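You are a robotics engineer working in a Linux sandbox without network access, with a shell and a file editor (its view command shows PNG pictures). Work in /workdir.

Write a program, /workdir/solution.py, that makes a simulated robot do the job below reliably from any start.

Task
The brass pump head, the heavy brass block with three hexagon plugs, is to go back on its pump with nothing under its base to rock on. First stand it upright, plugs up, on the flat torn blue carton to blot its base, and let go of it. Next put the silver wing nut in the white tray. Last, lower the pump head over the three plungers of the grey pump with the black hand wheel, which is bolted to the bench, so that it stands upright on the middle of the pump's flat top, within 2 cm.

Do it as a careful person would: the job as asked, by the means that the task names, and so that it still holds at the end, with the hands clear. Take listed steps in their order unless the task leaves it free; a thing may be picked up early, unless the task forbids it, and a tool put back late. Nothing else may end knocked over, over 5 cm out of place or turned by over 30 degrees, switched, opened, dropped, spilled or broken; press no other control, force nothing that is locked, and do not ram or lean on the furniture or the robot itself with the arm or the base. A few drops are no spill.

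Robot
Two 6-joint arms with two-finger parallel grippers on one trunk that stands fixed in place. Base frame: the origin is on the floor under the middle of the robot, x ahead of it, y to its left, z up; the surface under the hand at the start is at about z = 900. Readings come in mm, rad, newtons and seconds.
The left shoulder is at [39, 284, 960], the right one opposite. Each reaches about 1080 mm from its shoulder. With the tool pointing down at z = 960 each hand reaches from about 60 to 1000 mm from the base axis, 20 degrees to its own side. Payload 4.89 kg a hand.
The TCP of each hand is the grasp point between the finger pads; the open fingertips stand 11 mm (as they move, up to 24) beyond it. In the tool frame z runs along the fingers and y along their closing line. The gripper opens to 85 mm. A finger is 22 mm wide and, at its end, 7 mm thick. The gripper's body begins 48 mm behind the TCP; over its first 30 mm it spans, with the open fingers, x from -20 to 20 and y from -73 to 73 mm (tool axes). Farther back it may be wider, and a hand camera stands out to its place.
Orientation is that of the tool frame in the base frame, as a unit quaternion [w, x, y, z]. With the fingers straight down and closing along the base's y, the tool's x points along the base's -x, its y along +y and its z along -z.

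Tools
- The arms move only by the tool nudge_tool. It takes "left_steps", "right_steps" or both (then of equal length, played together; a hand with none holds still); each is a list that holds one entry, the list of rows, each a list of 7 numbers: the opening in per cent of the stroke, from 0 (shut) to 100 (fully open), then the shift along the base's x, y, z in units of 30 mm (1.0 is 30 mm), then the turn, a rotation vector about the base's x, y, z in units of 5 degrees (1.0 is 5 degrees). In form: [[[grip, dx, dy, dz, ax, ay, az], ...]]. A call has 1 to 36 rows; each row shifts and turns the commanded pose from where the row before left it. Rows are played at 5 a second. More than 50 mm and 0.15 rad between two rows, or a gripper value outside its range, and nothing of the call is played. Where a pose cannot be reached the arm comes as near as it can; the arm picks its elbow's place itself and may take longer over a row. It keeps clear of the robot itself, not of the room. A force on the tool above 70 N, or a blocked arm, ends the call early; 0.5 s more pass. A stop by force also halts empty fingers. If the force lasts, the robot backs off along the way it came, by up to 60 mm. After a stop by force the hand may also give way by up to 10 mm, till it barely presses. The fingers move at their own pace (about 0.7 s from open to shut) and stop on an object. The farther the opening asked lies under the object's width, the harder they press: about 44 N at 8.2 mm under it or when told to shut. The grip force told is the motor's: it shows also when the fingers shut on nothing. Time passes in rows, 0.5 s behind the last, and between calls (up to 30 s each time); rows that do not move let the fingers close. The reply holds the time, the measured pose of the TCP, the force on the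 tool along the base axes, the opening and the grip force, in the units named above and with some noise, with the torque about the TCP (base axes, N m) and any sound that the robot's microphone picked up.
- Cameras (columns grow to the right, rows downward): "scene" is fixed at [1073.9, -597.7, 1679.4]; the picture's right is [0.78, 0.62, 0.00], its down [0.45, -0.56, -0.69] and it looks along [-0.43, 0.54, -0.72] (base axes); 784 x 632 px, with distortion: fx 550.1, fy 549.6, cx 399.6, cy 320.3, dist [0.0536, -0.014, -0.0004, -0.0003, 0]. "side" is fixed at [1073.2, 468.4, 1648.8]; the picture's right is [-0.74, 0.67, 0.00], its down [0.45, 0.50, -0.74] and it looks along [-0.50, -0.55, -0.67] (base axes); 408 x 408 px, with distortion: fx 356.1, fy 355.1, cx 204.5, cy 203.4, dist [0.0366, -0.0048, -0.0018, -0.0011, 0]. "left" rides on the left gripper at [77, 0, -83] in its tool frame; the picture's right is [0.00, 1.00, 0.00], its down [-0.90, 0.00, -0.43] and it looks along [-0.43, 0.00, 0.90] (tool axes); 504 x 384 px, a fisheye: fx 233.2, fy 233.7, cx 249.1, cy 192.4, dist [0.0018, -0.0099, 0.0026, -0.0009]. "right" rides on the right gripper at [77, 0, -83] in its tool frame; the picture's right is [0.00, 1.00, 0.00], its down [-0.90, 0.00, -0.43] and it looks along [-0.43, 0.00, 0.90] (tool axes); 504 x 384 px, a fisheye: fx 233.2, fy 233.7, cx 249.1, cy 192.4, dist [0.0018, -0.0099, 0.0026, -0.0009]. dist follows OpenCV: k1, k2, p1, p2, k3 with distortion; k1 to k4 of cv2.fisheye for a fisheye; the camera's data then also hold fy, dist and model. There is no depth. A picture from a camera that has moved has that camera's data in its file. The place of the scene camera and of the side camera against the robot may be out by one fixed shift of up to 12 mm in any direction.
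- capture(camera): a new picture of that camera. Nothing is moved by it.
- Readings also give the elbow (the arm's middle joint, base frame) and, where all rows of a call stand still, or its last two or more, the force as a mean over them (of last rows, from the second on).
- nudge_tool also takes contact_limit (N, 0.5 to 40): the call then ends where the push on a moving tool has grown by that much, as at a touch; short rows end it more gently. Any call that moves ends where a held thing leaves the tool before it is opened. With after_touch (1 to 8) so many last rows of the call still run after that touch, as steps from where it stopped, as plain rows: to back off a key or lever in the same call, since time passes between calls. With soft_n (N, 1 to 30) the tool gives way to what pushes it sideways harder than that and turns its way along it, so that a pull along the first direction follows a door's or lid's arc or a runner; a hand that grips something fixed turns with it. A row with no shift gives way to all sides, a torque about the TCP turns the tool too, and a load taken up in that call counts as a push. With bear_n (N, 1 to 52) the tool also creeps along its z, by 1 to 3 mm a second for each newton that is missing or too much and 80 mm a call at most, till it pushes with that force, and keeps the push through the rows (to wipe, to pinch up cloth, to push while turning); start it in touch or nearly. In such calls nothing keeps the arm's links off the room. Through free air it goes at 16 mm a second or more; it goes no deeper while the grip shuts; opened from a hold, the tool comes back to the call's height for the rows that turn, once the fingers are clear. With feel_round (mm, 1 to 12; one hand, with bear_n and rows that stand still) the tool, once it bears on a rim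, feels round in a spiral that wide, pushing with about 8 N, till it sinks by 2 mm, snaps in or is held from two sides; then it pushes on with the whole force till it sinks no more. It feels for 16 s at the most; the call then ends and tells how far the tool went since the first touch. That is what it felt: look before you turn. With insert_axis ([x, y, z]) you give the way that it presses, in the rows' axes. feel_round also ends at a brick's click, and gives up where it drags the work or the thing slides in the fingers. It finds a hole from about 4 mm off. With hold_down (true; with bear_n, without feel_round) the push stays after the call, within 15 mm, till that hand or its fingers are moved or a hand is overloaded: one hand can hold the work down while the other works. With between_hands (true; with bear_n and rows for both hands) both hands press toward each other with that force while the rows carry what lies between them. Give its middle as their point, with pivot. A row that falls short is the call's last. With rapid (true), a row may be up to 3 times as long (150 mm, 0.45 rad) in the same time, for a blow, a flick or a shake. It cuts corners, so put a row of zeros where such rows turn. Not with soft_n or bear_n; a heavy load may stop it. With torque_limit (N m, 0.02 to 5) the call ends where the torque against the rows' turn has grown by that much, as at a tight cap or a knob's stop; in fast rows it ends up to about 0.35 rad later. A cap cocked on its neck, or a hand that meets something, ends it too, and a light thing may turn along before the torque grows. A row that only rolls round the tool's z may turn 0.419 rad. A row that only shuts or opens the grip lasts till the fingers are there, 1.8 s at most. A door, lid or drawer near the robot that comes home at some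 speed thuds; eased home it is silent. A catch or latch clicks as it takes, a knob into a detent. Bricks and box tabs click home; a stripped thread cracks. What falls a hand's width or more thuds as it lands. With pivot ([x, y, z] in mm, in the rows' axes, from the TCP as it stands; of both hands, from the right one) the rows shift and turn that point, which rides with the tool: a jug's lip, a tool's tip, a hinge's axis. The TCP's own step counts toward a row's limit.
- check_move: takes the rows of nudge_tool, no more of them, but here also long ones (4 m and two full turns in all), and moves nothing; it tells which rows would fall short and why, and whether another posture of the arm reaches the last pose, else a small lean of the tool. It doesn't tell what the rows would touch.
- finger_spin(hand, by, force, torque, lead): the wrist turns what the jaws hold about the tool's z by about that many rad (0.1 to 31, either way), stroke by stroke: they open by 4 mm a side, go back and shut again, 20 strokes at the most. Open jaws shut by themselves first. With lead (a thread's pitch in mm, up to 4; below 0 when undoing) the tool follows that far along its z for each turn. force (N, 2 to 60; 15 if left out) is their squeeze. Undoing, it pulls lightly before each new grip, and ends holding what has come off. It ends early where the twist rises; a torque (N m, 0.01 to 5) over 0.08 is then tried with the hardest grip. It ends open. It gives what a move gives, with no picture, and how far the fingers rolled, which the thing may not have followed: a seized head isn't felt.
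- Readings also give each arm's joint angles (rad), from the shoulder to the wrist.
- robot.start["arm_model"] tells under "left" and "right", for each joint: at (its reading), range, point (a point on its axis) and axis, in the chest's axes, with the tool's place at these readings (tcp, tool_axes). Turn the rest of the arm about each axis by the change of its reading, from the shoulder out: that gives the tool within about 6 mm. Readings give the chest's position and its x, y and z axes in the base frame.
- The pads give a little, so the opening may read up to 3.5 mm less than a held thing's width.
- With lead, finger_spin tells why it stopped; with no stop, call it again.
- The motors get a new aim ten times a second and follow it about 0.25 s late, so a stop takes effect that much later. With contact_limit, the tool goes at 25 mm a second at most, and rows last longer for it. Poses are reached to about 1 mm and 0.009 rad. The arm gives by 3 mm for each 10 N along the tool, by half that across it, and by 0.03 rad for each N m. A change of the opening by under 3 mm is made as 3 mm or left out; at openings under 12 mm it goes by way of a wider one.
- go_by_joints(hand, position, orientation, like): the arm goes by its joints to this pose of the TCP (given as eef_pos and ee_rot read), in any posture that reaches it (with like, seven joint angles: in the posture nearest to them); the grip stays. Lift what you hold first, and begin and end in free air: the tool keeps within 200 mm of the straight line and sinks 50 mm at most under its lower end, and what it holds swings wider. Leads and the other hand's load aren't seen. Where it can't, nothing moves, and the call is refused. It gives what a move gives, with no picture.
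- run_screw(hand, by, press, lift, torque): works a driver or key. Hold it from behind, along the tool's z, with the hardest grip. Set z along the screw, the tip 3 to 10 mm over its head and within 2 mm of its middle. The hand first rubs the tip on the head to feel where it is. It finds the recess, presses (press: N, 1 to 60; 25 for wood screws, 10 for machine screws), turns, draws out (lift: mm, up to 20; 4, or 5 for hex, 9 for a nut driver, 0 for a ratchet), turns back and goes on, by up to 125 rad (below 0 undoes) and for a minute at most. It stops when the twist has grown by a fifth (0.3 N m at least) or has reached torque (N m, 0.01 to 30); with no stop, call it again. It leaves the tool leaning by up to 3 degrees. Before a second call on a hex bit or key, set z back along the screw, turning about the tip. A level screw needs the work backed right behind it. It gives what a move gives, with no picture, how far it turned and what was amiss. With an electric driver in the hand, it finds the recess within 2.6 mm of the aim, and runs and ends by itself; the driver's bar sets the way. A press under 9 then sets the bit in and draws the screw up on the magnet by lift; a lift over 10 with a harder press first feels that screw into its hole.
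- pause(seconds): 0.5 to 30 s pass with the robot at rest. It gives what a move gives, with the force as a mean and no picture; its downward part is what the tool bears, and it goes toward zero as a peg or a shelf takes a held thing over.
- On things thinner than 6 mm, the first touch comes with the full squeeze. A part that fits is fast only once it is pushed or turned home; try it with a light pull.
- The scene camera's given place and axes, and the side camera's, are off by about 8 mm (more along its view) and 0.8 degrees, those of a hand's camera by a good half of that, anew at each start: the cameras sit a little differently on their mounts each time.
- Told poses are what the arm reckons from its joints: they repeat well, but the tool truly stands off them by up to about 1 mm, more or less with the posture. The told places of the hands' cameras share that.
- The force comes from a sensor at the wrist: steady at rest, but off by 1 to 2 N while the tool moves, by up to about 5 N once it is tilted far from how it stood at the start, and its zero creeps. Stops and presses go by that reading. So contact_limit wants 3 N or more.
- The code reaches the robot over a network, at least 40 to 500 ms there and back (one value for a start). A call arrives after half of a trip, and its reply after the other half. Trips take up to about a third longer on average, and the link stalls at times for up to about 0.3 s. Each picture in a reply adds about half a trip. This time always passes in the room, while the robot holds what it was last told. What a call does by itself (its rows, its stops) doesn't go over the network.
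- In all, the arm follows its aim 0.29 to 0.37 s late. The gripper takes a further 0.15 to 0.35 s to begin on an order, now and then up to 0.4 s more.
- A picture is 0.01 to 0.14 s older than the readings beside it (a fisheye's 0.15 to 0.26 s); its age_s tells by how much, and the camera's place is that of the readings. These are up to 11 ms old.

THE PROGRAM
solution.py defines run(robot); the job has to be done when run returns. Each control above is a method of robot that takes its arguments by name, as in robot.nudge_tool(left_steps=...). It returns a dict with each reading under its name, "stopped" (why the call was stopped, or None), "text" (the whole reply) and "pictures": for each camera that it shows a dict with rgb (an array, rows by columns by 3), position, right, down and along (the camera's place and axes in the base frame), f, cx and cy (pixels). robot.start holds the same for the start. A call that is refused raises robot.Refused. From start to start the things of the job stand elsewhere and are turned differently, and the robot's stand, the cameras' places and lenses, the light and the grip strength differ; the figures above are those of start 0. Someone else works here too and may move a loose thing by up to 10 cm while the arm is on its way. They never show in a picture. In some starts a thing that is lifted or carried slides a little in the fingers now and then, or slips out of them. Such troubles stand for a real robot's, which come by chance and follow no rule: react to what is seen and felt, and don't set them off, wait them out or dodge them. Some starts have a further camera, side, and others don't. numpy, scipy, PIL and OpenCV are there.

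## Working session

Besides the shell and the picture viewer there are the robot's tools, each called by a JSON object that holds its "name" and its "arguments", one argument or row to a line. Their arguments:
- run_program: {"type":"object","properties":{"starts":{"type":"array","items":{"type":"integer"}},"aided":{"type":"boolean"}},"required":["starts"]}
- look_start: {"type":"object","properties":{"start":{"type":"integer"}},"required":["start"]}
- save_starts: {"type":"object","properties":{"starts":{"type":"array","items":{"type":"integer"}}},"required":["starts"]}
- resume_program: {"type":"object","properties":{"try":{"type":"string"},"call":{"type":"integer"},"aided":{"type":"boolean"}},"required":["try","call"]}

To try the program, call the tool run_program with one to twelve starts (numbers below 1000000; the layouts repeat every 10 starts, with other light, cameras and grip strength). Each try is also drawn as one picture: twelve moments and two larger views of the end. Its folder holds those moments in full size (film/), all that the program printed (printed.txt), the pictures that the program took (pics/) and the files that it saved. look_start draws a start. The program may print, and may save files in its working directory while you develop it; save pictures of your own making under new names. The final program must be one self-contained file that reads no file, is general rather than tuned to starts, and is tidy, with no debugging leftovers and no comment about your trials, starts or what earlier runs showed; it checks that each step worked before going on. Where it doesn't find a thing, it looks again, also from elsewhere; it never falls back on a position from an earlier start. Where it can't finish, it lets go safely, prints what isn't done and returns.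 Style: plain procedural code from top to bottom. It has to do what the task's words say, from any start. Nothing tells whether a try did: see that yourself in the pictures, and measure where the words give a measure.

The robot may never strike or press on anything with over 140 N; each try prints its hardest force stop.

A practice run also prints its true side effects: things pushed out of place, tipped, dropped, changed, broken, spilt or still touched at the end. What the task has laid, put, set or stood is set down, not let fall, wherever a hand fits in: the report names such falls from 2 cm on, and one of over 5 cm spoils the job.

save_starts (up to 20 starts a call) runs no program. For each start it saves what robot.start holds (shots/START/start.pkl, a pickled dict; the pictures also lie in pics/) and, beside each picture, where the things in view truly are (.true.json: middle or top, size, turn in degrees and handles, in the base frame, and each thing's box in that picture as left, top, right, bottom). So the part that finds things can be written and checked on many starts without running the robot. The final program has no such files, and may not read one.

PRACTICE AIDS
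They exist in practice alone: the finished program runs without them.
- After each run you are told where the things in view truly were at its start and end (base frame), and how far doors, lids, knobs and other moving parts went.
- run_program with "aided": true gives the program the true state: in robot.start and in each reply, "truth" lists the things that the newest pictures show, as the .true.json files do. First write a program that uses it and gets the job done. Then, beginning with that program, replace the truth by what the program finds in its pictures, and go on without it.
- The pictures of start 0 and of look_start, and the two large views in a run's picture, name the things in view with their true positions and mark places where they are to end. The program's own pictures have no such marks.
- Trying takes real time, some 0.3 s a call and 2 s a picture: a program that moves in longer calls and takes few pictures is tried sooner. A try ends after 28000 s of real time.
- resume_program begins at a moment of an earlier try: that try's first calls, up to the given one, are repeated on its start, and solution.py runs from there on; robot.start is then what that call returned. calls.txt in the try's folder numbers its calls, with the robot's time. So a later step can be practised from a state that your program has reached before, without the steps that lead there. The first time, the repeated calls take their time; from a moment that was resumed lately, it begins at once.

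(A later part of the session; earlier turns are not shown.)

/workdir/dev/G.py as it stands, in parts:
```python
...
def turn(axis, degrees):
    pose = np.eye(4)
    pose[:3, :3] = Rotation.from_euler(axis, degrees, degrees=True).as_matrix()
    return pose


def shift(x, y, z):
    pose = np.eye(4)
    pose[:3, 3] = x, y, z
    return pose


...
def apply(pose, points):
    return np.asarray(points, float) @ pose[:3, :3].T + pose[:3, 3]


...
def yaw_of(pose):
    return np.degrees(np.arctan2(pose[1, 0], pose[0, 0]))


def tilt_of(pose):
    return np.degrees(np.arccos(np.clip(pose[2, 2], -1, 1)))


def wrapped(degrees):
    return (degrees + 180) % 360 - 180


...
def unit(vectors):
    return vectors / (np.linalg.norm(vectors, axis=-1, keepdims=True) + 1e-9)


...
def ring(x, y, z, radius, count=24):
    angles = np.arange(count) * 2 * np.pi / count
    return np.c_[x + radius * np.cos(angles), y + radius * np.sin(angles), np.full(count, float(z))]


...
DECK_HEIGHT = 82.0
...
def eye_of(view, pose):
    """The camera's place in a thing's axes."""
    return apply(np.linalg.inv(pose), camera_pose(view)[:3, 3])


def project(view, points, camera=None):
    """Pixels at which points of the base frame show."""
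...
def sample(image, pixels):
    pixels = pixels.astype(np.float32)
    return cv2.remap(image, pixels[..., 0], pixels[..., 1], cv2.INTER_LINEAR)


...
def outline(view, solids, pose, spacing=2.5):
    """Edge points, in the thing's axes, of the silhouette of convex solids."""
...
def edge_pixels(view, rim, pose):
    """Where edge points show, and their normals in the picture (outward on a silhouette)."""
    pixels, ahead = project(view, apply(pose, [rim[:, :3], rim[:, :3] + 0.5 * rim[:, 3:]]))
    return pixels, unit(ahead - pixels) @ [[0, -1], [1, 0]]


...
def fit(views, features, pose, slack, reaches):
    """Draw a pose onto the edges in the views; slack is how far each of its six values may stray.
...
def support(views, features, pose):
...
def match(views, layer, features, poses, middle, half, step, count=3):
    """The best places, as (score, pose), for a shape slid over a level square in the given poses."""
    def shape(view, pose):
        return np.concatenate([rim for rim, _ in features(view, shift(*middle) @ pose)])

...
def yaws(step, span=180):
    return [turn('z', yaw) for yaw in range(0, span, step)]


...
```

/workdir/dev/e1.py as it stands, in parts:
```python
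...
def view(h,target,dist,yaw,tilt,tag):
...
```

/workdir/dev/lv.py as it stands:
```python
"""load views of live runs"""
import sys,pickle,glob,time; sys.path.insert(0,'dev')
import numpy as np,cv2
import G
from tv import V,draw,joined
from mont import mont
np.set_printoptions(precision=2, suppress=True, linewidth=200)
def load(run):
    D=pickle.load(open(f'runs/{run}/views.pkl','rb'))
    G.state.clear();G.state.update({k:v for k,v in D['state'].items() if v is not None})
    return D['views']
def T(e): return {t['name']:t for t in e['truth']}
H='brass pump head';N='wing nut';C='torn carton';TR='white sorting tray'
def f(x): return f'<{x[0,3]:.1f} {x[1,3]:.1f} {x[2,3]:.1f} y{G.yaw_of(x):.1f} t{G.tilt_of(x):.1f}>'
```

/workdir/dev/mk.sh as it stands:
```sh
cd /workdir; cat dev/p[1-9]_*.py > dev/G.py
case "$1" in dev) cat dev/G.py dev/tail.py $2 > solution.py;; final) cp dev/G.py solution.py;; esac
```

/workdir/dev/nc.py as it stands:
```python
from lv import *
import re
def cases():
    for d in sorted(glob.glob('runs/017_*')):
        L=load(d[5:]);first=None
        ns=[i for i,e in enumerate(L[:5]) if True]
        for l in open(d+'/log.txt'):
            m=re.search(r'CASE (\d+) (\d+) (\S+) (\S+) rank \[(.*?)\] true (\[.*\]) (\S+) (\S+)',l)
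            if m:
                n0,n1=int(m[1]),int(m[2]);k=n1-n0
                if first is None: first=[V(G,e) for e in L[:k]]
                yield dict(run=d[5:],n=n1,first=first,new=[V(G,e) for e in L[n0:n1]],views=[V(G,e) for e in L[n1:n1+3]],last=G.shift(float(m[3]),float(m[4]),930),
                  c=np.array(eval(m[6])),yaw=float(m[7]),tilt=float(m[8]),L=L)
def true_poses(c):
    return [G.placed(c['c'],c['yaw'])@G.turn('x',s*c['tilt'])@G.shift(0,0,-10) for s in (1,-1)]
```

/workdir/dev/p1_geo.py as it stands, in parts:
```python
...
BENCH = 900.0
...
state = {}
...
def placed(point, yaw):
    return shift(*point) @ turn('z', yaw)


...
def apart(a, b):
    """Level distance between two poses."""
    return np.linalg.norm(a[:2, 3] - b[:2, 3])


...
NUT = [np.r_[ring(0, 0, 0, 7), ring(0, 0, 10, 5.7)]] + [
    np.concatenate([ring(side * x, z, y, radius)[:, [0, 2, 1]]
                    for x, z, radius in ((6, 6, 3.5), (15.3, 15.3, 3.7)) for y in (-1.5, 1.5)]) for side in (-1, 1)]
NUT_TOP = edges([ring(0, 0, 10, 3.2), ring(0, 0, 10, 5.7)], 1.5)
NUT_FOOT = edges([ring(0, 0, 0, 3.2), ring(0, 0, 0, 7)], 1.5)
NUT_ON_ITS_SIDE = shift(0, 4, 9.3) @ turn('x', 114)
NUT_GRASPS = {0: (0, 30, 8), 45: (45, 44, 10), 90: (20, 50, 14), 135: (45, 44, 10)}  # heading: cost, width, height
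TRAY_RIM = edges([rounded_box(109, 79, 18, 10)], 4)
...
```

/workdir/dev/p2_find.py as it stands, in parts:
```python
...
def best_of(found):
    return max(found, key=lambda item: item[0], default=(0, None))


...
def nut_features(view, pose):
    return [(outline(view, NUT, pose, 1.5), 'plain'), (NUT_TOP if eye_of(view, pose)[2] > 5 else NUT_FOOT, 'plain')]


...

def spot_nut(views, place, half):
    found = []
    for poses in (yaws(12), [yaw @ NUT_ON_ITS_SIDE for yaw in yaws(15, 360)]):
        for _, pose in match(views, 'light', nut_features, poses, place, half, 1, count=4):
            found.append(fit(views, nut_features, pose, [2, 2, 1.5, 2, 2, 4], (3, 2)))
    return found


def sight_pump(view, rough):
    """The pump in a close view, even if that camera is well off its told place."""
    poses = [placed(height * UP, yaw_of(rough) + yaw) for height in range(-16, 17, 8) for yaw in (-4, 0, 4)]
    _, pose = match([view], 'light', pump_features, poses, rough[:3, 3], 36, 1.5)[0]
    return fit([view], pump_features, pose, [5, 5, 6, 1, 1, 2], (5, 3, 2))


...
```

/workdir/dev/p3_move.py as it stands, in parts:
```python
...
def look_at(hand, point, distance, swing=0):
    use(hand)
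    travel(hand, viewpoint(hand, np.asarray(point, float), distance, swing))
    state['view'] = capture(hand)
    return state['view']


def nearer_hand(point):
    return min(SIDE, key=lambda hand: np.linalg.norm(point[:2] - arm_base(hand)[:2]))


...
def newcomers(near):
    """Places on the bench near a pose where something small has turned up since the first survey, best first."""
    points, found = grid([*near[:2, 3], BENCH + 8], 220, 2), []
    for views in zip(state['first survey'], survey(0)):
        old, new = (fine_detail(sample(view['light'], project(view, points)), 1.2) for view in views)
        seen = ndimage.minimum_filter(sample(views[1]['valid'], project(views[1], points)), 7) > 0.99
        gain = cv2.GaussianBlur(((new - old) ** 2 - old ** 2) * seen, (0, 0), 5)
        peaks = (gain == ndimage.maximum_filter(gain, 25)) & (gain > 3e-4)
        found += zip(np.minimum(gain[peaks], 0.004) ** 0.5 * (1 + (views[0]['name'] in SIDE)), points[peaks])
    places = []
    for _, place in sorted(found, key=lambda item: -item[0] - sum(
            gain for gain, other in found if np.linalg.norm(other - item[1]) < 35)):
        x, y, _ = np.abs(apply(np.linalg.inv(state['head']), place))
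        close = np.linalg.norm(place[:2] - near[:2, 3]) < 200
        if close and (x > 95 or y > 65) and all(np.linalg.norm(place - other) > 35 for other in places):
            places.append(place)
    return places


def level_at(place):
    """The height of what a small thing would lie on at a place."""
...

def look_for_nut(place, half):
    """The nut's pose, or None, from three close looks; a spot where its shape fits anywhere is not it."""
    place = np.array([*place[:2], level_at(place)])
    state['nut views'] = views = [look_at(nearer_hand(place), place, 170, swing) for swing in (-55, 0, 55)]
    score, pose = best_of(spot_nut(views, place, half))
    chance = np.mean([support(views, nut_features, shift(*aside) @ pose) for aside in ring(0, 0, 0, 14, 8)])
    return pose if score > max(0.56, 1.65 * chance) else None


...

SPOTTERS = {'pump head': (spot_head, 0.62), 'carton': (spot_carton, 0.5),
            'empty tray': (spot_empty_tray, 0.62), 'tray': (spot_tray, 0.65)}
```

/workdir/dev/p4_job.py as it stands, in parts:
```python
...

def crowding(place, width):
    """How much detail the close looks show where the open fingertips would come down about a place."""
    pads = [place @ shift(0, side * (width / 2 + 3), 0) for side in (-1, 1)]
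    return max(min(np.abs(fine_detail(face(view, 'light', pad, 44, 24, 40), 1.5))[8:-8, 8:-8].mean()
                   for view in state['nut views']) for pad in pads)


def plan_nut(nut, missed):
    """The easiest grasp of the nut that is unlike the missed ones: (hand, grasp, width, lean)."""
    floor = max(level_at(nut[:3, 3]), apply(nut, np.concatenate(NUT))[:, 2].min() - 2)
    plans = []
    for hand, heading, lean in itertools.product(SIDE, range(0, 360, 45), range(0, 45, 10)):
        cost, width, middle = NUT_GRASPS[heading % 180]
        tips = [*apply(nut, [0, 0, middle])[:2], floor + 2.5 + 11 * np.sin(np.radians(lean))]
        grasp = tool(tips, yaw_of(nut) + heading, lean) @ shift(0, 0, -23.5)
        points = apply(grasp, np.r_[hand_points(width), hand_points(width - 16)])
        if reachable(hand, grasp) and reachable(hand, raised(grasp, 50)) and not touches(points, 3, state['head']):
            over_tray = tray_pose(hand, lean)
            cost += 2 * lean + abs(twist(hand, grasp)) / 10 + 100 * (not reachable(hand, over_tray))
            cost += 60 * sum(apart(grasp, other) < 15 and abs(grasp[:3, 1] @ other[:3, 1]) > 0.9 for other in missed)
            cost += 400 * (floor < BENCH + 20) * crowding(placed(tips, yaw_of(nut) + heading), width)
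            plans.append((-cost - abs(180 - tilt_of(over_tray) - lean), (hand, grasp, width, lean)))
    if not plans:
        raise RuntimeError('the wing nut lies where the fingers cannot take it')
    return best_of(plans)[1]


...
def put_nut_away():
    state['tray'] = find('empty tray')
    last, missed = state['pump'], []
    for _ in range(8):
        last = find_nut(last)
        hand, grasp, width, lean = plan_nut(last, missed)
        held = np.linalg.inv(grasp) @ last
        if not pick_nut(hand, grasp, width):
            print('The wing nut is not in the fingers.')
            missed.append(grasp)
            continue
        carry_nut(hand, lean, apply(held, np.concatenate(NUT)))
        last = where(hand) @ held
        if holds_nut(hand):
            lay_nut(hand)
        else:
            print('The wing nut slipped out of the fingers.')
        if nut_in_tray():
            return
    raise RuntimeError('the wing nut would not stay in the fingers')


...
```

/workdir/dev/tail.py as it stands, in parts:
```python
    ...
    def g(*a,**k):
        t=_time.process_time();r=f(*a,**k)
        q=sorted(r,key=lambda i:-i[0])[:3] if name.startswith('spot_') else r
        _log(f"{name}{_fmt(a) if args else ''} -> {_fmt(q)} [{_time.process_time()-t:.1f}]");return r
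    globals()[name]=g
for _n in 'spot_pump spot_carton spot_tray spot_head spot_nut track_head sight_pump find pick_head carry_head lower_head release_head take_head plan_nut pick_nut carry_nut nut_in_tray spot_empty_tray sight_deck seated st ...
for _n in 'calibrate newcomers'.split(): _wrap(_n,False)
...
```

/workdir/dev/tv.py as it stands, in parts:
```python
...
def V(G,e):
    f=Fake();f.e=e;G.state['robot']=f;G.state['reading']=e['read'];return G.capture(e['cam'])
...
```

View /tmp/v.png

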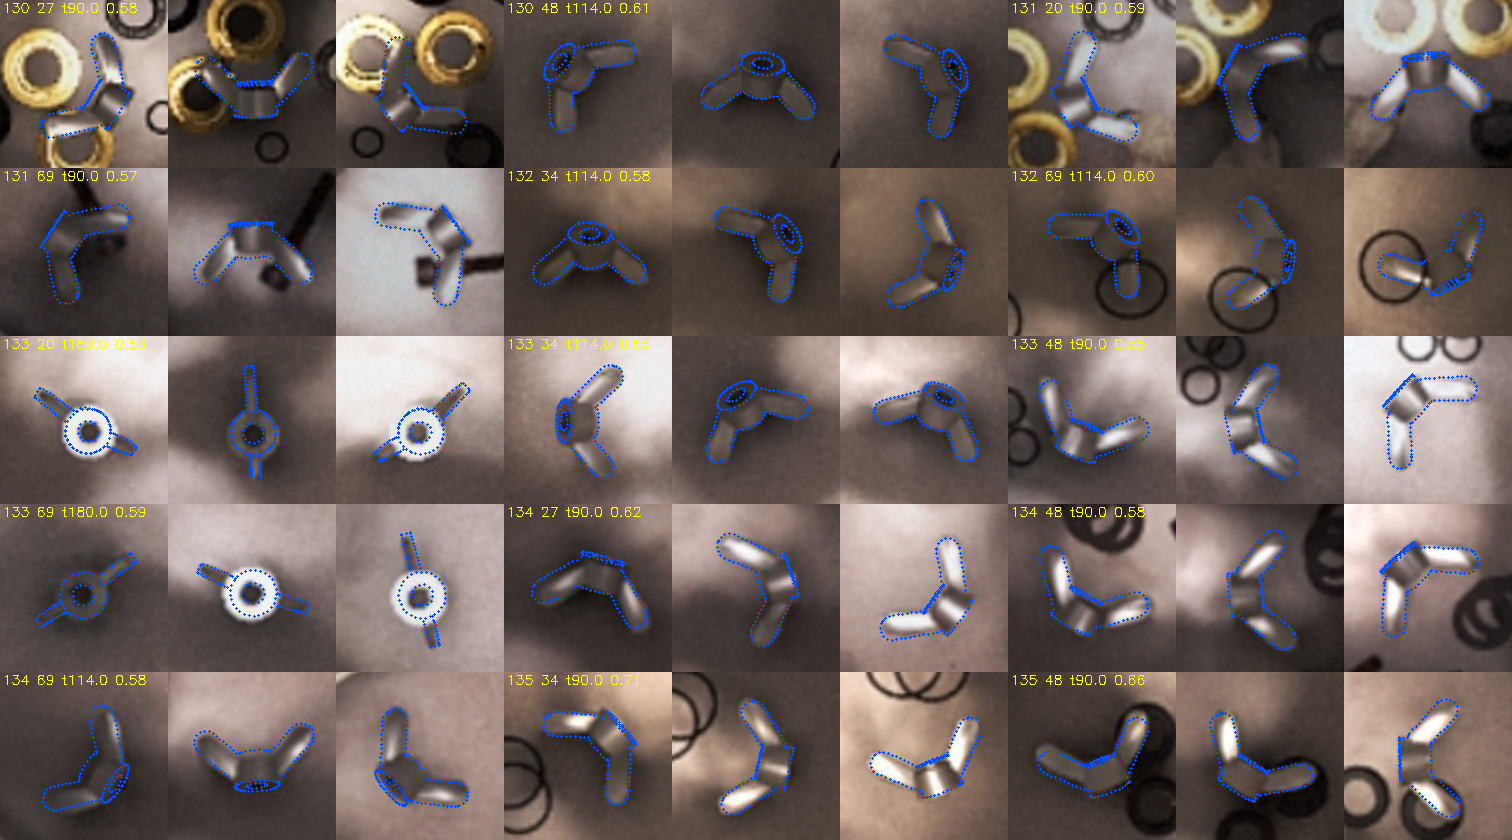

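```bash
cd /workdir && cat > dev/u11.py <<'EOF'
from nc import *
import itertools
RESTS=[(G.shift(0,0,h)@G.turn('x',t)@G.shift(0,0,-10),span) for t,h,span in ((0,10,180),(90,6.3,360),(114,5,360),(180,10,180))]
def feats(view,pose):
    up=G.unit(G.eye_of(view,pose)-[0,0,5])[2]
    return [(G.outline(view,G.NUT,pose,1.5),'plain')]+[(rim,'plain') for rim,s in ((G.NUT_TOP,up),(G.NUT_FOOT,-up)) if s>0.3]
CORE=np.array([(s*x,0,x) for s in(-1,1) for x in (7,9,11,13,15)]+[tuple(p) for p in G.ring(0,0,5,4.8,8)])
def nov(c,pose,which):
    r=[]
    for a,b in list(zip(c['first'],c['new']))[which]:
        px=G.project(b,G.apply(pose,CORE))[None]
        d=b['light']-a['light'];d=d-cv2.GaussianBlur(d,(0,0),12)
        ok=G.sample(b['valid'],px)>.99
        r.append(np.abs(G.sample(d,px))[ok].mean() if ok.mean()>.7 else np.nan)
    return r
def black(c,pose):
    r=[];q=[]
    for v in c['views']:
        if 'med' not in v: v['med']=np.log(cv2.medianBlur(np.uint8(v['tones'].mean(2)),31).astype(np.float32)+12)
        rim=G.outline(v,G.NUT,pose,1.5);px,n=G.edge_pixels(v,rim,pose)
        lines=px[:,None]+n[:,None]*np.array([-2,-1,0,1,2])[:,None]
        dark=(G.sample(v['med'],lines)-G.sample(v['light'],lines))
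        r.append([np.mean(dark.max(1)>.5),np.mean(dark[:,0]>.4),np.mean(G.sample(v['brass'],lines).max(1)>.5)])
    return np.mean(r,0)
out=[]
for k,c in enumerate(cases()):
    place=np.array([*c['c'][:2]+np.random.default_rng(k).normal(0,6,2),900]);t0=time.time()
    for ri,(rest,span) in enumerate(RESTS):
        for ms,p in G.match(c['views'],'light',feats,[y@rest for y in G.yaws(15,span)],place,34,1,count=4):
            s,p=G.fit(c['views'],feats,p,[2,2,1.5,4,4,4],(3,2))
            ch=np.mean([G.support(c['views'],feats,G.shift(*a)@p) for a in G.ring(0,0,0,14,4)])
            e=np.linalg.norm(G.apply(p,[0,0,10])-c['c']);ay=abs(G.wrapped(2*(G.yaw_of(p)-c['yaw'])))/2
            out.append([k,ri,e,ay,abs(G.tilt_of(p)-c['tilt']),ms,s,ch,*black(c,p),*nov(c,p,slice(0,2))])
pickle.dump(np.array(out),open('/tmp/nut.pkl','wb'));print(time.time()-t0)
EOF
time python dev/u11.py; cat > dev/u12.py <<'EOF'
import pickle,numpy as np
np.set_printoptions(precision=2,suppress=True,linewidth=200)
A=pickle.load(open('/tmp/nut.pkl','rb'))
good=(A[:,2]<4)&(A[:,3]<20)&(A[:,4]<30)
for k in np.unique(A[:,0]):
    B=A[A[:,0]==k];g=good[A[:,0]==k];far=B[:,2]>12
    a=B[g][B[g][:,6].argmax()][5:] if g.any() else B[B[:,2].argmin()][2:]
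    print(int(k),a,'|',B[far][B[far][:,6].argmax()][5:] if far.any() else '')
EOF
python dev/u12.py
```

```text
2.628471612930298
0 [5.11 1.22 7.17 0.35 0.64 0.39 0.31 0.15 0.   0.68 0.36] | [0.3  0.62 0.42 0.49 0.3  0.   0.24 0.13]
1 [5.51 0.26 3.35 0.28 0.68 0.37 0.24 0.16 0.09 0.23 0.26] | [0.25 0.58 0.38 0.26 0.17 0.32 0.05 0.03]
2 [  0.37   4.47 170.59   0.31   0.62   0.31   0.35   0.17   0.     0.41   0.25] | [0.3  0.61 0.3  0.62 0.47 0.   0.06 0.09]
3 [0.41 0.5  0.28 0.07 0.03 0.   0.23 0.28] | [0.26 0.46 0.26 0.03 0.05 0.   0.18 0.04]
4 [5.03 1.77 5.73 0.44 0.61 0.26 0.03 0.02 0.   0.1  0.32] | [0.23 0.5  0.22 0.03 0.06 0.   0.11 0.1 ]
5 [0.51 0.76 0.31 0.14 0.11 0.    nan 0.42] | [0.24 0.47 0.31 0.12 0.   0.    nan 0.07]
6 [0.32 0.65 0.34 0.2  0.   0.   0.28 0.14] | [0.36 0.64 0.38 0.46 0.12 0.   0.14 0.21]
7 [ 3.55  3.52 36.52  0.36  0.67  0.31  0.29  0.21  0.    0.5   0.5 ] | [0.26 0.62 0.3  0.43 0.41 0.   0.15 0.06]
8 [0.48 0.71 0.28 0.   0.   0.   0.3  0.22] | [0.22 0.51 0.32 0.43 0.2  0.   0.15 0.25]
9 [0.41 0.59 0.36 0.15 0.1  0.06 0.21 0.21] | [0.31 0.59 0.36 0.23 0.13 0.   0.17 0.2 ]
10 [0.59 0.76 0.26 0.18 0.15 0.   0.28 0.35] | [0.17 0.43 0.2  0.16 0.17 0.   0.09 0.13]
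11 [  3.28   4.02 177.53   0.35   0.56   0.31   0.07   0.13   0.     0.32   0.19] | [0.22 0.62 0.41 0.45 0.36 0.   0.26 0.12]
12 [ 5.47 62.26 34.51  0.22  0.49  0.39  0.35  0.27  0.    0.55  0.26] | [0.25 0.61 0.33 0.33 0.26 0.   0.1  0.08]
13 [0.46 0.65 0.26 0.1  0.09 0.   0.4  0.27] | [0.22 0.45 0.22 0.04 0.03 0.   0.23 0.16]
14 [  3.37   0.11 176.14   0.26   0.55   0.24   0.09   0.17   0.     0.2    0.22] | [0.28 0.52 0.33 0.24 0.03 0.   0.03 0.08]
15 [0.5  0.72 0.27 0.14 0.11 0.   0.24 0.25] | [0.24 0.56 0.31 0.24 0.24 0.   0.22 0.23]
16 [5.07 2.18 4.67 0.25 0.59 0.28 0.21 0.12 0.   0.55 0.32] | [0.32 0.56 0.27 0.   0.   0.   0.24 0.06]
17 [0.43 0.69 0.3  0.15 0.21 0.   0.25 0.52] | [0.21 0.58 0.4  0.32 0.35 0.   0.97 0.53]
18 [  2.     0.93 178.53   0.3    0.59   0.25   0.01   0.03   0.     0.22   0.17] | [0.15 0.41 0.18 0.03 0.01 0.   0.15 0.08]
19 [0.39 0.65 0.32 0.2  0.08 0.   0.22 0.19] | [0.29 0.59 0.31 0.27 0.21 0.   0.19 0.21]
20 [0.38 0.6  0.26 0.03 0.04 0.   0.21 0.19] | [0.14 0.44 0.2  0.02 0.07 0.   0.12 0.14]
21 [0.34 0.65 0.25 0.14 0.01 0.   0.16 0.16] | [0.23 0.5  0.28 0.64 0.57 0.   0.13 0.15]
22 [0.36 0.53 0.35 0.22 0.22 0.   0.24 0.42] | [0.45 0.65 0.34 0.21 0.19 0.   0.17 0.17]
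23 [0.47 0.69 0.24 0.12 0.06 0.   0.13 0.16] | [0.35 0.52 0.29 0.17 0.08 0.   0.17 0.21]
24 [0.46 0.6  0.2  0.   0.   0.   0.28 0.18] | [0.19 0.44 0.18 0.02 0.03 0.   0.15 0.14]
25 [0.28 0.61 0.28 0.05 0.03 0.   0.46 0.19] | [0.25 0.61 0.27 0.36 0.18 0.   0.33 0.19]
26 [0.46 0.67 0.3  0.19 0.19 0.   0.64 0.38] | [0.3  0.48 0.22 0.16 0.07 0.   0.15 0.13]
27 [0.46 0.58 0.26 0.18 0.22 0.   0.17 0.32] | [0.22 0.42 0.22 0.34 0.   0.   0.04 0.12]
28 [0.33 0.58 0.26 0.05 0.05 0.   0.25 0.39] | [0.33 0.61 0.26 0.27 0.19 0.   0.06 0.04]
29 [0.44 0.67 0.25 0.1  0.16 0.   0.47 0.39] | [0.14 0.49 0.24 0.32 0.3  0.   0.04 0.02]
30 [0.32 0.67 0.24 0.22 0.29 0.   0.61 0.28] | [0.38 0.61 0.27 0.34 0.29 0.   0.11 0.16]
31 [0.3  0.59 0.3  0.05 0.1  0.   0.24 0.17] | [0.45 0.61 0.32 0.14 0.1  0.   0.12 0.08]
32 [0.54 0.82 0.26 0.1  0.13 0.   0.29 0.28] | [0.45 0.65 0.37 0.3  0.24 0.   0.04 0.06]
33 [0.35 0.55 0.24 0.   0.   0.   0.15 0.35] | [0.17 0.37 0.22 0.03 0.07 0.   0.02 0.02]
34 [0.36 0.59 0.2  0.12 0.19 0.   0.25 0.16] | [0.16 0.33 0.16 0.   0.03 0.   0.2  0.06]
35 [0.42 0.7  0.34 0.35 0.16 0.   0.43  nan] | [0.23 0.64 0.39 0.68 0.53 0.   0.12 0.21]
36 [0.33 0.53 0.23 0.12 0.13 0.   0.23 0.17] | [0.14 0.46 0.21 0.03 0.03 0.   0.06 0.23]
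37 [0.33 0.61 0.25 0.02 0.05 0.   0.31 0.27] | [0.16 0.42 0.22 0.01 0.02 0.   0.29 0.19]
38 [0.39 0.57 0.21 0.05 0.03 0.   0.14 0.17] | [0.21 0.46 0.18 0.01 0.02 0.   0.1  0.09]
39 [0.39 0.62 0.22 0.05 0.1  0.   0.31 0.22] | [0.31 0.52 0.26 0.   0.02 0.   0.09 0.04]
40 [0.29 0.52 0.24 0.02 0.05 0.   0.32 0.22] | [0.2  0.49 0.29 0.36 0.37 0.   0.24 0.14]
41 [0.38 0.61 0.36 0.2  0.11 0.1  0.39 0.56] | [0.31 0.57 0.45 0.21 0.23 0.   0.36 0.24]
42 [0.43 0.6  0.17 0.18 0.2  0.   0.18 0.33] | [0.42 0.58 0.32 0.24 0.16 0.   0.12 0.13]
43 [0.33 0.6  0.26 0.12 0.22 0.   0.28 0.3 ] | [0.26 0.53 0.27 0.01 0.03 0.   0.12 0.09]
44 [0.42 0.63 0.3  0.16 0.23 0.   0.56 0.56] | [0.19 0.54 0.41 0.31 0.27 0.   0.11 0.19]
45 [ 5.71  5.12 21.05  0.37  0.61  0.4   0.08  0.05  0.1   0.27  0.3 ] | [0.25 0.53 0.42 0.25 0.25 0.04 0.2  0.17]
46 [  2.77   4.29 175.64   0.29   0.53   0.27   0.02   0.04   0.     0.2    0.27] | [0.23 0.57 0.34 0.08 0.08 0.   0.19 0.1 ]
47 [0.43 0.64 0.26 0.01 0.03 0.   0.21 0.28] | [0.26 0.55 0.35 0.29 0.16 0.   0.07 0.07]
48 [0.33 0.58 0.31 0.18 0.23 0.   0.44 0.36] | [0.22 0.66 0.47 0.35 0.32 0.   0.09 0.1 ]
49 [0.48 0.68 0.27 0.26 0.08 0.   0.14 0.4 ] | [0.27 0.56 0.33 0.45 0.14 0.   0.08 0.28]
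50 [0.44 0.58 0.31 0.15 0.02 0.   0.22 0.32] | [0.21 0.51 0.36 0.38 0.38 0.01 0.2  0.3 ]
51 [ 4.62  1.3  22.79  0.33  0.65  0.31  0.27  0.09  0.    0.36  0.46] | [0.27 0.61 0.29 0.48 0.4  0.   0.22 0.3 ]
52 [  8.32   1.04 178.39   0.31   0.61   0.3    0.18   0.15   0.     0.34   0.23] | [0.23 0.63 0.43 0.41 0.35 0.   0.21 0.23]
53 [  1.95   2.01 177.26   0.3    0.51   0.27   0.03   0.01   0.     0.17   0.21] | [0.26 0.56 0.28 0.46 0.39 0.   0.27 0.42]
real	2m35.812s
user	2m36.171s
sys	0m1.541s
```

```bash
cd /workdir && python - <<'EOF'
import pickle,numpy as np
np.set_printoptions(precision=2,suppress=True,linewidth=200)
A=pickle.load(open('/tmp/nut.pkl','rb'))
for k in (18,4,22,31): print(A[(A[:,0]==k)&(A[:,2]<25)])
EOF
```

```text
[[ 18.     0.     4.17   0.05   1.53   0.46   0.73   0.26   0.03   0.05   0.     0.3    0.24]
 [ 18.     0.    12.8   13.82   3.96   0.15   0.4    0.2    0.01   0.02   0.     0.15   0.07]
 [ 18.     0.    13.44  15.01   1.93   0.13   0.39   0.21   0.03   0.03   0.     0.12   0.13]
 [ 18.     0.    14.13  58.17   2.06   0.13   0.35   0.21   0.02   0.05   0.     0.12   0.15]
 [ 18.     1.    16.05   1.28  99.12   0.2    0.37   0.21   0.02   0.02   0.     0.14   0.06]
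 [ 18.     1.     8.15  50.    89.21   0.19   0.4    0.2    0.04   0.03   0.     0.17   0.16]
 [ 18.     1.    19.81  17.72  91.5    0.16   0.26   0.16   0.01   0.01   0.     0.1    0.1 ]
 [ 18.     1.     7.4   13.98  87.43   0.16   0.41   0.22   0.02   0.01   0.     0.21   0.15]
 [ 18.     2.     9.18  46.24 114.3    0.21   0.49   0.21   0.01   0.01   0.     0.16   0.12]
 [ 18.     2.    11.39  32.49 110.02   0.2    0.52   0.22   0.03   0.03   0.     0.23   0.14]
 [ 18.     2.    19.02   1.79 111.87   0.18   0.34   0.17   0.02   0.01   0.     0.12   0.11]
 [ 18.     2.    17.33  14.64 110.84   0.16   0.35   0.19   0.05   0.08   0.     0.1    0.06]
 [ 18.     3.     2.     0.93 178.53   0.3    0.59   0.25   0.01   0.03   0.     0.22   0.17]
 [ 18.     3.    12.28  16.49 178.28   0.15   0.41   0.18   0.03   0.01   0.     0.15   0.08]
 [ 18.     3.    13.42   3.84 174.62   0.13   0.33   0.21   0.01   0.02   0.     0.17   0.04]
 [ 18.     3.    13.67   0.23 178.76   0.13   0.37   0.21   0.02   0.02   0.     0.08   0.14]]
[[  4.     0.     6.68  15.42 109.67   0.23   0.51   0.28   0.07   0.08   0.     0.11   0.3 ]
 [  4.     0.    14.47   3.52 110.31   0.18   0.43   0.23   0.02   0.05   0.     0.13   0.12]
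 [  4.     0.    12.3    1.17 109.05   0.17   0.46   0.22   0.04   0.07   0.     0.13   0.17]
 [  4.     1.     5.27   1.86   8.19   0.43   0.61   0.26   0.03   0.02   0.     0.1    0.32]
 [  4.     1.    22.8   88.71  27.09   0.21   0.36   0.22   0.04   0.     0.     0.04   0.08]
 [  4.     2.     5.03   1.77   5.73   0.44   0.61   0.26   0.03   0.02   0.     0.1    0.32]
 [  4.     2.    11.08  43.85   1.56   0.28   0.47   0.26   0.01   0.01   0.     0.12   0.17]
 [  4.     2.    10.37  48.87   4.7    0.25   0.49   0.24   0.     0.01   0.     0.11   0.15]
 [  4.     2.    14.21  46.07   4.23   0.23   0.5    0.22   0.03   0.06   0.     0.11   0.1 ]
 [  4.     3.    11.03  15.54  61.63   0.19   0.44   0.23   0.01   0.03   0.     0.09   0.14]
 [  4.     3.     9.65  17.2   65.     0.16   0.4    0.28   0.02   0.07   0.     0.18   0.14]
 [  4.     3.     6.84  43.75  60.74   0.16   0.45   0.25   0.02   0.02   0.     0.1    0.28]
 [  4.     3.    10.71  13.03  65.29   0.14   0.5    0.24   0.02   0.06   0.     0.16   0.16]]
[[ 22.     0.     2.6    4.49 176.15   0.23   0.45   0.34   0.17   0.18   0.     0.3    0.46]
 [ 22.     1.    20.98  80.16  96.1    0.31   0.51   0.31   0.27   0.03   0.     0.1    0.13]
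 [ 22.     2.    21.22  80.45  66.84   0.28   0.45   0.33   0.3    0.03   0.     0.12   0.11]
 [ 22.     3.     2.58   0.76   1.95   0.36   0.53   0.35   0.22   0.22   0.     0.24   0.42]]
[[31.    0.   23.87 86.95 87.4   0.45  0.61  0.32  0.14  0.1   0.    0.12  0.08]
 [31.    0.    9.27 43.99 88.65  0.22  0.49  0.29  0.11  0.11  0.    0.25  0.1 ]
 [31.    1.    1.46  1.82  3.23  0.3   0.59  0.3   0.05  0.1   0.    0.24  0.17]
 [31.    1.   20.96 58.33  3.14  0.29  0.5   0.3   0.12  0.05  0.    0.15  0.07]
 [31.    2.   20.11 57.5  25.67  0.26  0.48  0.29  0.08  0.08  0.    0.13  0.1 ]
 [31.    2.    1.84  1.82 24.63  0.25  0.52  0.27  0.06  0.08  0.    0.23  0.14]
 [31.    3.   22.6   0.08 86.87  0.29  0.51  0.33  0.19  0.08  0.    0.13  0.06]]
```

```bash
cd /workdir && cat > dev/u12.py <<'EOF'
import pickle,numpy as np
from scipy.optimize import minimize
np.set_printoptions(precision=2,suppress=True,linewidth=200)
A=pickle.load(open('/tmp/nut.pkl','rb'))
good=(A[:,2]<6)&(A[:,3]<20);bad=A[:,2]>9
nv=np.nanmean(A[:,11:13],1);nv[np.isnan(nv)]=.15
F=dict(ms=A[:,5],s=A[:,6],ch=A[:,7],b1=A[:,8],b2=A[:,9],br=A[:,10],nv=np.minimum(nv,.25))
def ev(sc,show=False):
    t=[];f=[];ok=0
    for k in np.unique(A[:,0]):
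        m=A[:,0]==k;a=sc[m&good].max() if (m&good).any() else -9;b=sc[m&bad].max();t.append(a);f.append(b)
        i=np.flatnonzero(m)[sc[m].argmax()];ok+=good[i]
        if show and not good[i]: print('  case',k,A[i,1:5],a,b)
    far=np.array([sc[(A[:,0]==k)&(A[:,2]>22)].max(initial=-9) for k in np.unique(A[:,0])])
    return ok,np.percentile(t,[4,10,25,50]),np.percentile(f,[50,75,90,100]),np.percentile(far,[50,75,90,100])
for keys in (['s'],['s','ms'],['s','ch'],['s','nv'],['s','b1'],['s','ms','nv'],['s','ch','nv'],['s','ch','b1','nv'],['s','ms','ch','nv'],['s','ms','ch','b1','nv'],list(F)):
    X=np.c_[np.array([F[k] for k in keys]).T,np.ones(len(A))]
    best=np.zeros(len(A),bool)
    for k in np.unique(A[:,0]):
        i=np.flatnonzero((A[:,0]==k)&good)
        if len(i): best[i[A[i,6].argmax()]]=True
    def loss(w): z=X@w;return np.logaddexp(0,-z[best]).sum()*3+np.logaddexp(0,z[bad]).sum()+.001*w@w
    w=minimize(loss,np.zeros(X.shape[1])).x;print(keys,w[:-1]/w[0],f'{loss(w):.0f}',*ev(X[:,:-1]@w[:-1]/w[0],len(keys)>3))
EOF
python dev/u12.py 2>/dev/null
```

```text
['s'] [1.] 173 45 [0.51 0.53 0.59 0.62] [0.56 0.61 0.63 0.66] [0.53 0.59 0.62 0.66]
['s', 'ms'] [1.   1.01] 132 45 [0.81 0.86 0.92 1.02] [0.81 0.89 1.   1.13] [0.8  0.88 1.   1.13]
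['s', 'ch'] [ 1.   -0.62] 125 44 [0.32 0.37 0.4  0.45] [0.36 0.4  0.43 0.46] [0.34 0.38 0.43 0.46]
['s', 'nv'] [1.   0.78] 131 48 [0.66 0.71 0.76 0.81] [0.68 0.76 0.78 0.81] [0.64 0.69 0.77 0.81]
['s', 'b1'] [ 1.   -0.41] 81 47 [0.45 0.5  0.53 0.57] [0.46 0.5  0.53 0.56] [0.42 0.49 0.52 0.56]
['s', 'ms', 'nv'] [1.   1.26 1.54] 91 49 [1.19 1.28 1.37 1.48] [1.18 1.3  1.36 1.51] [1.07 1.25 1.33 1.51]
['s', 'ch', 'nv'] [ 1.   -0.73  0.74] 79 47 [0.46 0.5  0.54 0.59] [0.46 0.5  0.52 0.6 ] [0.41 0.47 0.51 0.58]
  case 12.0 [ 1.   15.83 79.1  57.22] -9 0.4900576229784486
  case 22.0 [  0.    25.75  82.46 171.87] 0.5303759620286191 0.5860806802128705
  case 52.0 [0.   8.41 0.75 1.59] -9 0.576209562239836
  case 53.0 [0.   6.83 1.17 2.62] 0.5594992922204438 0.4939482273376832
['s', 'ch', 'b1', 'nv'] [ 1.   -0.34 -0.38  0.78] 41 50 [0.53 0.58 0.62 0.66] [0.51 0.54 0.57 0.6 ] [0.41 0.48 0.53 0.59]
  case 9.0 [ 3.   44.14  0.36 85.1 ] 0.7717518023227428 0.7830977238667147
  case 12.0 [ 1.   30.54 15.13 49.83] -9 0.6638520624793064
  case 22.0 [  0.    35.88  34.67 173.26] 0.7328531328430523 0.8689952960660925
  case 52.0 [0.   8.41 0.75 1.59] -9 0.7062540010328503
  case 53.0 [0.   6.83 1.17 2.62] 0.6787903484712106 0.7578114164531641
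['s', 'ms', 'ch', 'nv'] [ 1.    0.69 -1.03  1.23] 63 49 [0.69 0.76 0.8  0.9 ] [0.65 0.71 0.78 0.87] [0.55 0.68 0.74 0.87]
  case 12.0 [ 1.   15.83 79.1  57.22] -9 0.6694108103091099
  case 22.0 [  0.    25.75  82.46 171.87] 0.799754423687261 0.8635221944411767
  case 52.0 [0.   8.41 0.75 1.59] -9 0.7776009293966558
  case 53.0 [0.   6.83 1.17 2.62] 0.8049783734244003 0.6780684391496565
['s', 'ms', 'ch', 'b1', 'nv'] [ 1.    0.63 -0.55 -0.55  1.4 ] 30 50 [0.8  0.82 0.89 0.97] [0.7  0.76 0.79 0.86] [0.56 0.66 0.72 0.86]
  case 12.0 [ 1.   15.83 79.1  57.22] -9 1.1394998066251143
  case 22.0 [  0.    25.75  82.46 171.87] 1.3530362264836566 1.4483261494681907
  case 52.0 [0.   8.41 0.75 1.59] -9 1.3067817048294892
  case 53.0 [0.   6.83 1.17 2.62] 1.3598160887213409 1.1457859669830517
['ms', 's', 'ch', 'b1', 'b2', 'br', 'nv'] [ 1.    1.61 -0.68 -0.99  0.01 -0.35  2.33] 28 50 [1.35 1.38 1.48 1.62] [1.19 1.27 1.32 1.45] [0.92 1.11 1.21 1.45]
```

```bash
cd /workdir && python - <<'EOF'
p='dev/p1_geo.py';s=open(p).read()
s=s.replace('''NUT_ON_ITS_SIDE = shift(0, 4, 9.3) @ turn('x', 114)
''','''NUT_CORE = np.r_[ring(0, 0, 5, 4.8, 8), [(side * x, 0, x) for side in (-1, 1) for x in range(7, 16, 2)]]
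NUT_RESTS = [(0, 10, 180), (90, 6.3, 360), (114, 5, 360), (180, 10, 180)]  # tilt, height of the hub's top, yaw range
''')
open(p,'w').write(s)
p='dev/p2_find.py';s=open(p).read()
s=s.replace('''    return [(outline(view, NUT, pose, 1.5), 'plain'), (NUT_TOP if eye_of(view, pose)[2] > 5 else NUT_FOOT, 'plain')]
''','''    above = unit(eye_of(view, pose))[2]
    ends = [(rim, 'plain') for rim, facing in ((NUT_TOP, above), (NUT_FOOT, -above)) if facing > 0.3]
    return [(outline(view, NUT, pose, 1.5), 'plain')] + ends
''')
a=s.index('def spot_nut(');b=s.index('def sight_pump(')
s=s[:a]+'''def blackness(view, pose):
    """The share of the nut's outline that runs along something black, as rubber and bolts are."""
    pixels, normals = edge_pixels(view, outline(view, NUT, pose, 1.5), pose)
    lines = pixels[:, None] + normals[:, None] * np.arange(-2, 3)[:, None]
    around = np.log(cv2.medianBlur(np.uint8(view['tones'].mean(2)), 31) + np.float32(12))
    return np.mean(sample(around - view['light'], lines).max(1) > 0.5)


def novelty(pose):
    """How much the hand cameras' surveys have changed where the nut would lie on the bench."""
    if pose[2, 3] > BENCH + 60:
        return 0.2
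    changes = [0.15]
    for old, new in zip(state['first survey'][:2], state['survey']):
        pixels, change = project(new, apply(pose, NUT_CORE))[None], new['light'] - old['light']
        change -= cv2.GaussianBlur(change, (0, 0), 12)
        changes.extend(np.abs(sample(change, pixels))[sample(new['valid'], pixels) > 0.99])
    return min(np.mean(changes), 0.25)


def spot_nut(views, place, half):
    """The nut in any way that it can rest; where its shape would fit anywhere, a fit counts for less."""
    found = []
    for tilt, height, span in NUT_RESTS:
        poses = [yaw @ shift(0, 0, height) @ turn('x', tilt) @ shift(0, 0, -10) for yaw in yaws(15, span)]
        for likeness, pose in match(views, 'light', nut_features, poses, place, half, 1, count=4):
            score, pose = fit(views, nut_features, pose, [2, 2, 1.5, 4, 4, 4], (3, 2))
            chance = np.mean([support(views, nut_features, shift(*aside) @ pose) for aside in ring(0, 0, 0, 14, 4)])
            black = np.mean([blackness(view, pose) for view in views])
            found.append((score + 0.6 * likeness + 1.4 * novelty(pose) - 0.55 * (chance + black), pose))
    return found


'''+s[b:]
open(p,'w').write(s)
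p='dev/p3_move.py';s=open(p).read()
a=s.index('def look_for_nut(');b=s.index("SPOTTERS = {")
s=s[:a]+'''def nut_places(last):
    """Where to look for the nut: on the pump, where the bench has changed, and all around its last place."""
    if apart(last, state['pump']) < 170:
        yield state['pump'][:3, 3], 66
    for place in newcomers(last)[:5]:
        yield place, 34
    for x, y in itertools.product((0, -110, 110), repeat=2):
        yield last[:3, 3] + [x, y, 0], 65


def find_nut(last):
    """The nut's pose and three close views of it; the more places have been seen, the less proof it takes."""
    found = []
    for place, half in nut_places(last):
        place = np.array([*place[:2], level_at(place)])
        views = [look_at(nearer_hand(place), place, 170, swing) for swing in (-55, 0, 55)]
        found.append((*best_of(spot_nut(views, place, half)), views))
        if best_of(found)[0] > max(0.92 - 0.04 * len(found), 0.72):
            return best_of(found)[1:]
    raise RuntimeError('the wing nut was not found')


'''+s[b:]
open(p,'w').write(s)
p='dev/p4_job.py';s=open(p).read()
s=s.replace("def crowding(place, width):","def crowding(views, place, width):").replace("for view in state['nut views'])","for view in views)")
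s=s.replace("def plan_nut(nut, missed):","def plan_nut(nut, views, missed):").replace("crowding(placed(tips","crowding(views, placed(tips")
s=s.replace('''        last = find_nut(last)
        hand, grasp, width, lean = plan_nut(last, missed)
''','''        last, views = find_nut(last)
        hand, grasp, width, lean = plan_nut(last, views, missed)
''')
open(p,'w').write(s)
EOF
sed -i "s/ look_for_nut'/ find_nut'/" dev/tail.py
sh dev/mk.sh x; cat > dev/u7.py <<'EOF'
from lv import *
import re
for d in sorted(glob.glob('runs/01[456]_*')):
    txt=open(d+'/log.txt').read()
    lines=[l for l in txt.split('\n') if 'spot_nut((' in l]
    L=load(d[5:]);done=set();k=4 if L[3]['cam']=='side' else 3
    G.state['first survey']=G.state['survey']=[V(G,e) for e in L[:2]]
    for l in lines:
        ns=[int(x) for x in re.findall(r'view#(\d+)',l)]
        m=re.search(r'\[\s*([-\d.]+)\s+([-\d.]+)\s+([-\d.]+)\s*\], (\d+)\)',l);place=np.array([float(x) for x in m.groups()[:3]]);half=int(m[4])
        key=(*np.round(place/20),place[2]>950 and ns[0])
        if key in done or len(done)>5: continue
        done.add(key)
        sv=[i for i in range(ns[0]) if L[i]['cam']=='scene'][-1];G.state['survey']=[V(G,e) for e in L[sv-2:sv]]
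        vs=[V(G,L[n]) for n in ns];t0=time.time()
        R=G.spot_nut(vs,place,max(half,34));s,p=G.best_of(R)
        tr=[T(L[n]).get(N) for n in ns];tr=[t for t in tr if t]
        dist=lambda p:np.linalg.norm(G.apply(p,[0,0,10])[:2]-tr[0]['centre'][:2]) if tr else 999
        print(d[5:],ns[0],f(p),f'score {s:.2f} dist {dist(p):.0f} other {G.best_of([r for r in R if dist(r[1])>22])[0]:.2f} {time.time()-t0:.1f}s',flush=True)
EOF
python dev/u7.py
```

```text
014_start100 23 <797.6 107.7 980.6 y91.2 t3.7> score 0.96 dist 1 other 0.65 5.6s
014_start101 22 <698.6 106.7 980.2 y90.8 t3.1> score 0.91 dist 1 other 0.65 4.9s
014_start102 22 <749.5 158.4 980.9 y91.1 t3.9> score 0.89 dist 1 other 0.70 5.6s
014_start103 23 <749.0 156.4 979.7 y90.3 t2.8> score 0.87 dist 1 other 0.67 5.5s
014_start104 23 <748.6 57.9 980.9 y90.6 t4.3> score 0.84 dist 1 other 0.69 5.5s
014_start105 23 <699.2 57.0 980.4 y90.9 t1.6> score 0.91 dist 0 other 0.66 3.4s
014_start106 22 <748.9 156.6 981.0 y90.8 t0.9> score 0.87 dist 1 other 0.69 3.4s
014_start107 22 <684.5 162.8 983.0 y-3.6 t4.5> score 0.83 dist 1 other 0.56 4.5s
014_start108 22 <748.5 107.8 978.9 y90.6 t4.0> score 0.90 dist 0 other 0.63 5.5s
014_start109 22 <798.3 56.7 981.0 y91.3 t2.4> score 0.95 dist 1 other 0.68 5.3s
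015_start120 23 <798.6 107.9 981.1 y90.7 t3.5> score 0.91 dist 1 other 0.62 6.0s
015_start120 33 <942.2 384.7 906.7 y136.6 t91.1> score 0.68 dist 323 other 0.68 5.4s
015_start120 40 <941.9 419.1 910.0 y-76.5 t115.3> score 0.80 dist 339 other 0.80 5.3s
015_start120 47 <940.0 312.6 906.4 y30.7 t90.6> score 0.93 dist 246 other 0.93 4.2s
015_start120 54 <924.8 281.4 909.8 y-163.8 t111.0> score 0.85 dist 222 other 0.85 2.8s
015_start120 61 <880.2 256.9 921.3 y149.9 t175.4> score 0.77 dist 172 other 0.77 3.0s
015_start121 22 <698.9 107.5 980.4 y90.4 t3.8> score 0.86 dist 0 other 0.65 3.0s
015_start121 32 <648.8 23.6 905.8 y179.3 t105.5> score 1.19 dist 0 other 0.59 2.7s
015_start122 23 <749.2 158.6 981.3 y91.0 t4.7> score 0.92 dist 1 other 0.64 3.0s
015_start122 33 <740.0 91.7 900.2 y92.6 t4.1> score 1.19 dist 2 other 0.66 2.9s
015_start122 40 <711.8 33.3 900.0 y93.2 t2.5> score 1.20 dist 1 other 0.34 2.8s
015_start123 23 <749.0 157.5 981.7 y91.0 t4.0> score 0.90 dist 0 other 0.66 3.3s
015_start123 33 <733.9 36.6 899.4 y10.8 t1.4> score 1.27 dist 0 other 0.00 2.8s
015_start123 43 <657.5 13.7 898.6 y13.7 t1.6> score 1.22 dist 0 other 0.29 2.7s
015_start123 53 <572.9 -122.6 898.2 y19.7 t2.3> score 1.15 dist 2 other 0.41 2.7s
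015_start124 23 <749.8 57.9 981.3 y91.3 t4.3> score 0.95 dist 1 other 0.71 3.1s
015_start124 33 <601.3 -300.4 905.2 y114.9 t110.2> score 0.91 dist 1 other 0.53 2.8s
015_start125 30 <698.3 57.9 981.4 y91.0 t4.3> score 0.85 dist 1 other 0.66 4.2s
015_start125 40 <695.2 -148.7 904.3 y118.2 t85.9> score 0.99 dist 0 other 0.76 3.6s
016_start120 23 <798.3 107.5 980.7 y91.1 t3.2> score 0.93 dist 1 other 0.62 3.3s
016_start120 29 <797.9 107.7 980.6 y95.2 t4.9> score 0.90 dist 0 other 0.62 3.1s
016_start125 24 <698.2 57.9 981.7 y90.6 t3.4> score 0.84 dist 1 other 0.66 3.1s
016_start125 34 <669.0 -151.2 907.8 y167.4 t94.5> score 0.84 dist 3 other 0.69 2.6s
016_start125 37 <647.0 -119.1 899.0 y-0.8 t1.8> score 0.81 dist 32 other 0.81 2.7s
016_start125 48 <364.5 -314.0 904.3 y77.0 t86.7> score 0.55 dist 347 other 0.55 3.0s
016_start125 51 <475.3 -374.7 907.0 y-116.3 t115.7> score 0.76 dist 309 other 0.76 2.8s
016_start125 58 <461.1 -475.1 907.8 y-118.4 t86.8> score 0.79 dist 398 other 0.79 2.7s
016_start126 22 <749.2 157.7 979.9 y90.4 t4.6> score 0.93 dist 0 other 0.66 5.0s
016_start126 28 <748.1 156.9 980.9 y102.1 t1.3> score 0.93 dist 1 other 0.64 4.9s
016_start127 21 <684.7 163.3 982.1 y-3.0 t7.1> score 0.75 dist 1 other 0.67 4.8s
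016_start127 27 <719.7 236.3 1003.4 y89.1 t177.9> score 0.65 dist 162 other 0.65 4.4s
016_start127 34 <668.7 82.4 899.8 y152.3 t1.3> score 1.30 dist 0 other 0.45 2.7s
016_start128 22 <749.4 107.0 979.1 y91.2 t3.5> score 0.93 dist 1 other 0.63 3.2s
016_start128 32 <770.9 48.3 905.2 y70.3 t109.7> score 0.96 dist 0 other 0.59 2.6s
016_start129 22 <799.1 57.2 980.6 y90.7 t3.4> score 0.92 dist 0 other 0.70 3.6s
016_start129 32 <807.3 -116.6 920.7 y110.2 t178.6> score 0.87 dist 1 other 0.44 2.7s
016_start129 35 <807.6 -116.8 920.6 y106.6 t176.5> score 0.97 dist 1 other 0.72 3.2s
016_start129 42 <807.7 -116.1 919.0 y105.3 t177.0> score 0.91 dist 1 other 0.53 3.0s
016_start129 45 <807.3 -116.3 919.9 y105.9 t179.0> score 0.97 dist 1 other 0.67 3.2s
```

```bash
cd /workdir && python - <<'EOF'
p='dev/p2_find.py';s=open(p).read()
s=s.replace('''    """How much the hand cameras' surveys have changed where the nut would lie on the bench."""
    if pose[2, 3] > BENCH + 60:
        return 0.2
''','''    """How much the hand cameras' surveys have changed where the nut would lie."""
''')
s=s.replace('''            black = np.mean([blackness(view, pose) for view in views])
            found.append((score + 0.6 * likeness + 1.4 * novelty(pose) - 0.55 * (chance + black), pose))
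''','''            if place[2] < BENCH + DECK_HEIGHT:
                score += 1.4 * novelty(pose) - 0.55 * np.mean([blackness(view, pose) for view in views]) - 0.2
            found.append((score + 0.6 * likeness - 3 * chance ** 3, pose))
''')
open(p,'w').write(s)
EOF
sh dev/mk.sh x; python dev/u7.py | awk '{print $1,$2,$5,$7,$9,$11,$13}' | column -c 200 > /tmp/a.txt &
cat > dev/u13.py <<'EOF'
from nc import *
R=[]
for k,c in enumerate(cases()):
    G.state['first survey']=c['first'];G.state['survey']=c['new']
    place=np.array([*c['c'][:2]+np.random.default_rng(k).normal(0,6,2),900])
    F=G.spot_nut(c['views'],place,34);s,p=G.best_of(F);dist=lambda p:np.linalg.norm(G.apply(p,[0,0,10])[:2]-c['c'][:2])
    print(k,f"t{c['tilt']:.0f} {G.tilt_of(p):.0f} s {s:.2f} d {dist(p):.0f} o {G.best_of([r for r in F if dist(r[1])>22])[0]:.2f}")
EOF
python dev/u13.py | column -c 200; wait; cat /tmp/a.txt
```

```text
bash: column: command not found
bash: column: command not found
Exception ignored on flushing sys.stdout:
BrokenPipeError: [Errno 32] Broken pipe
```

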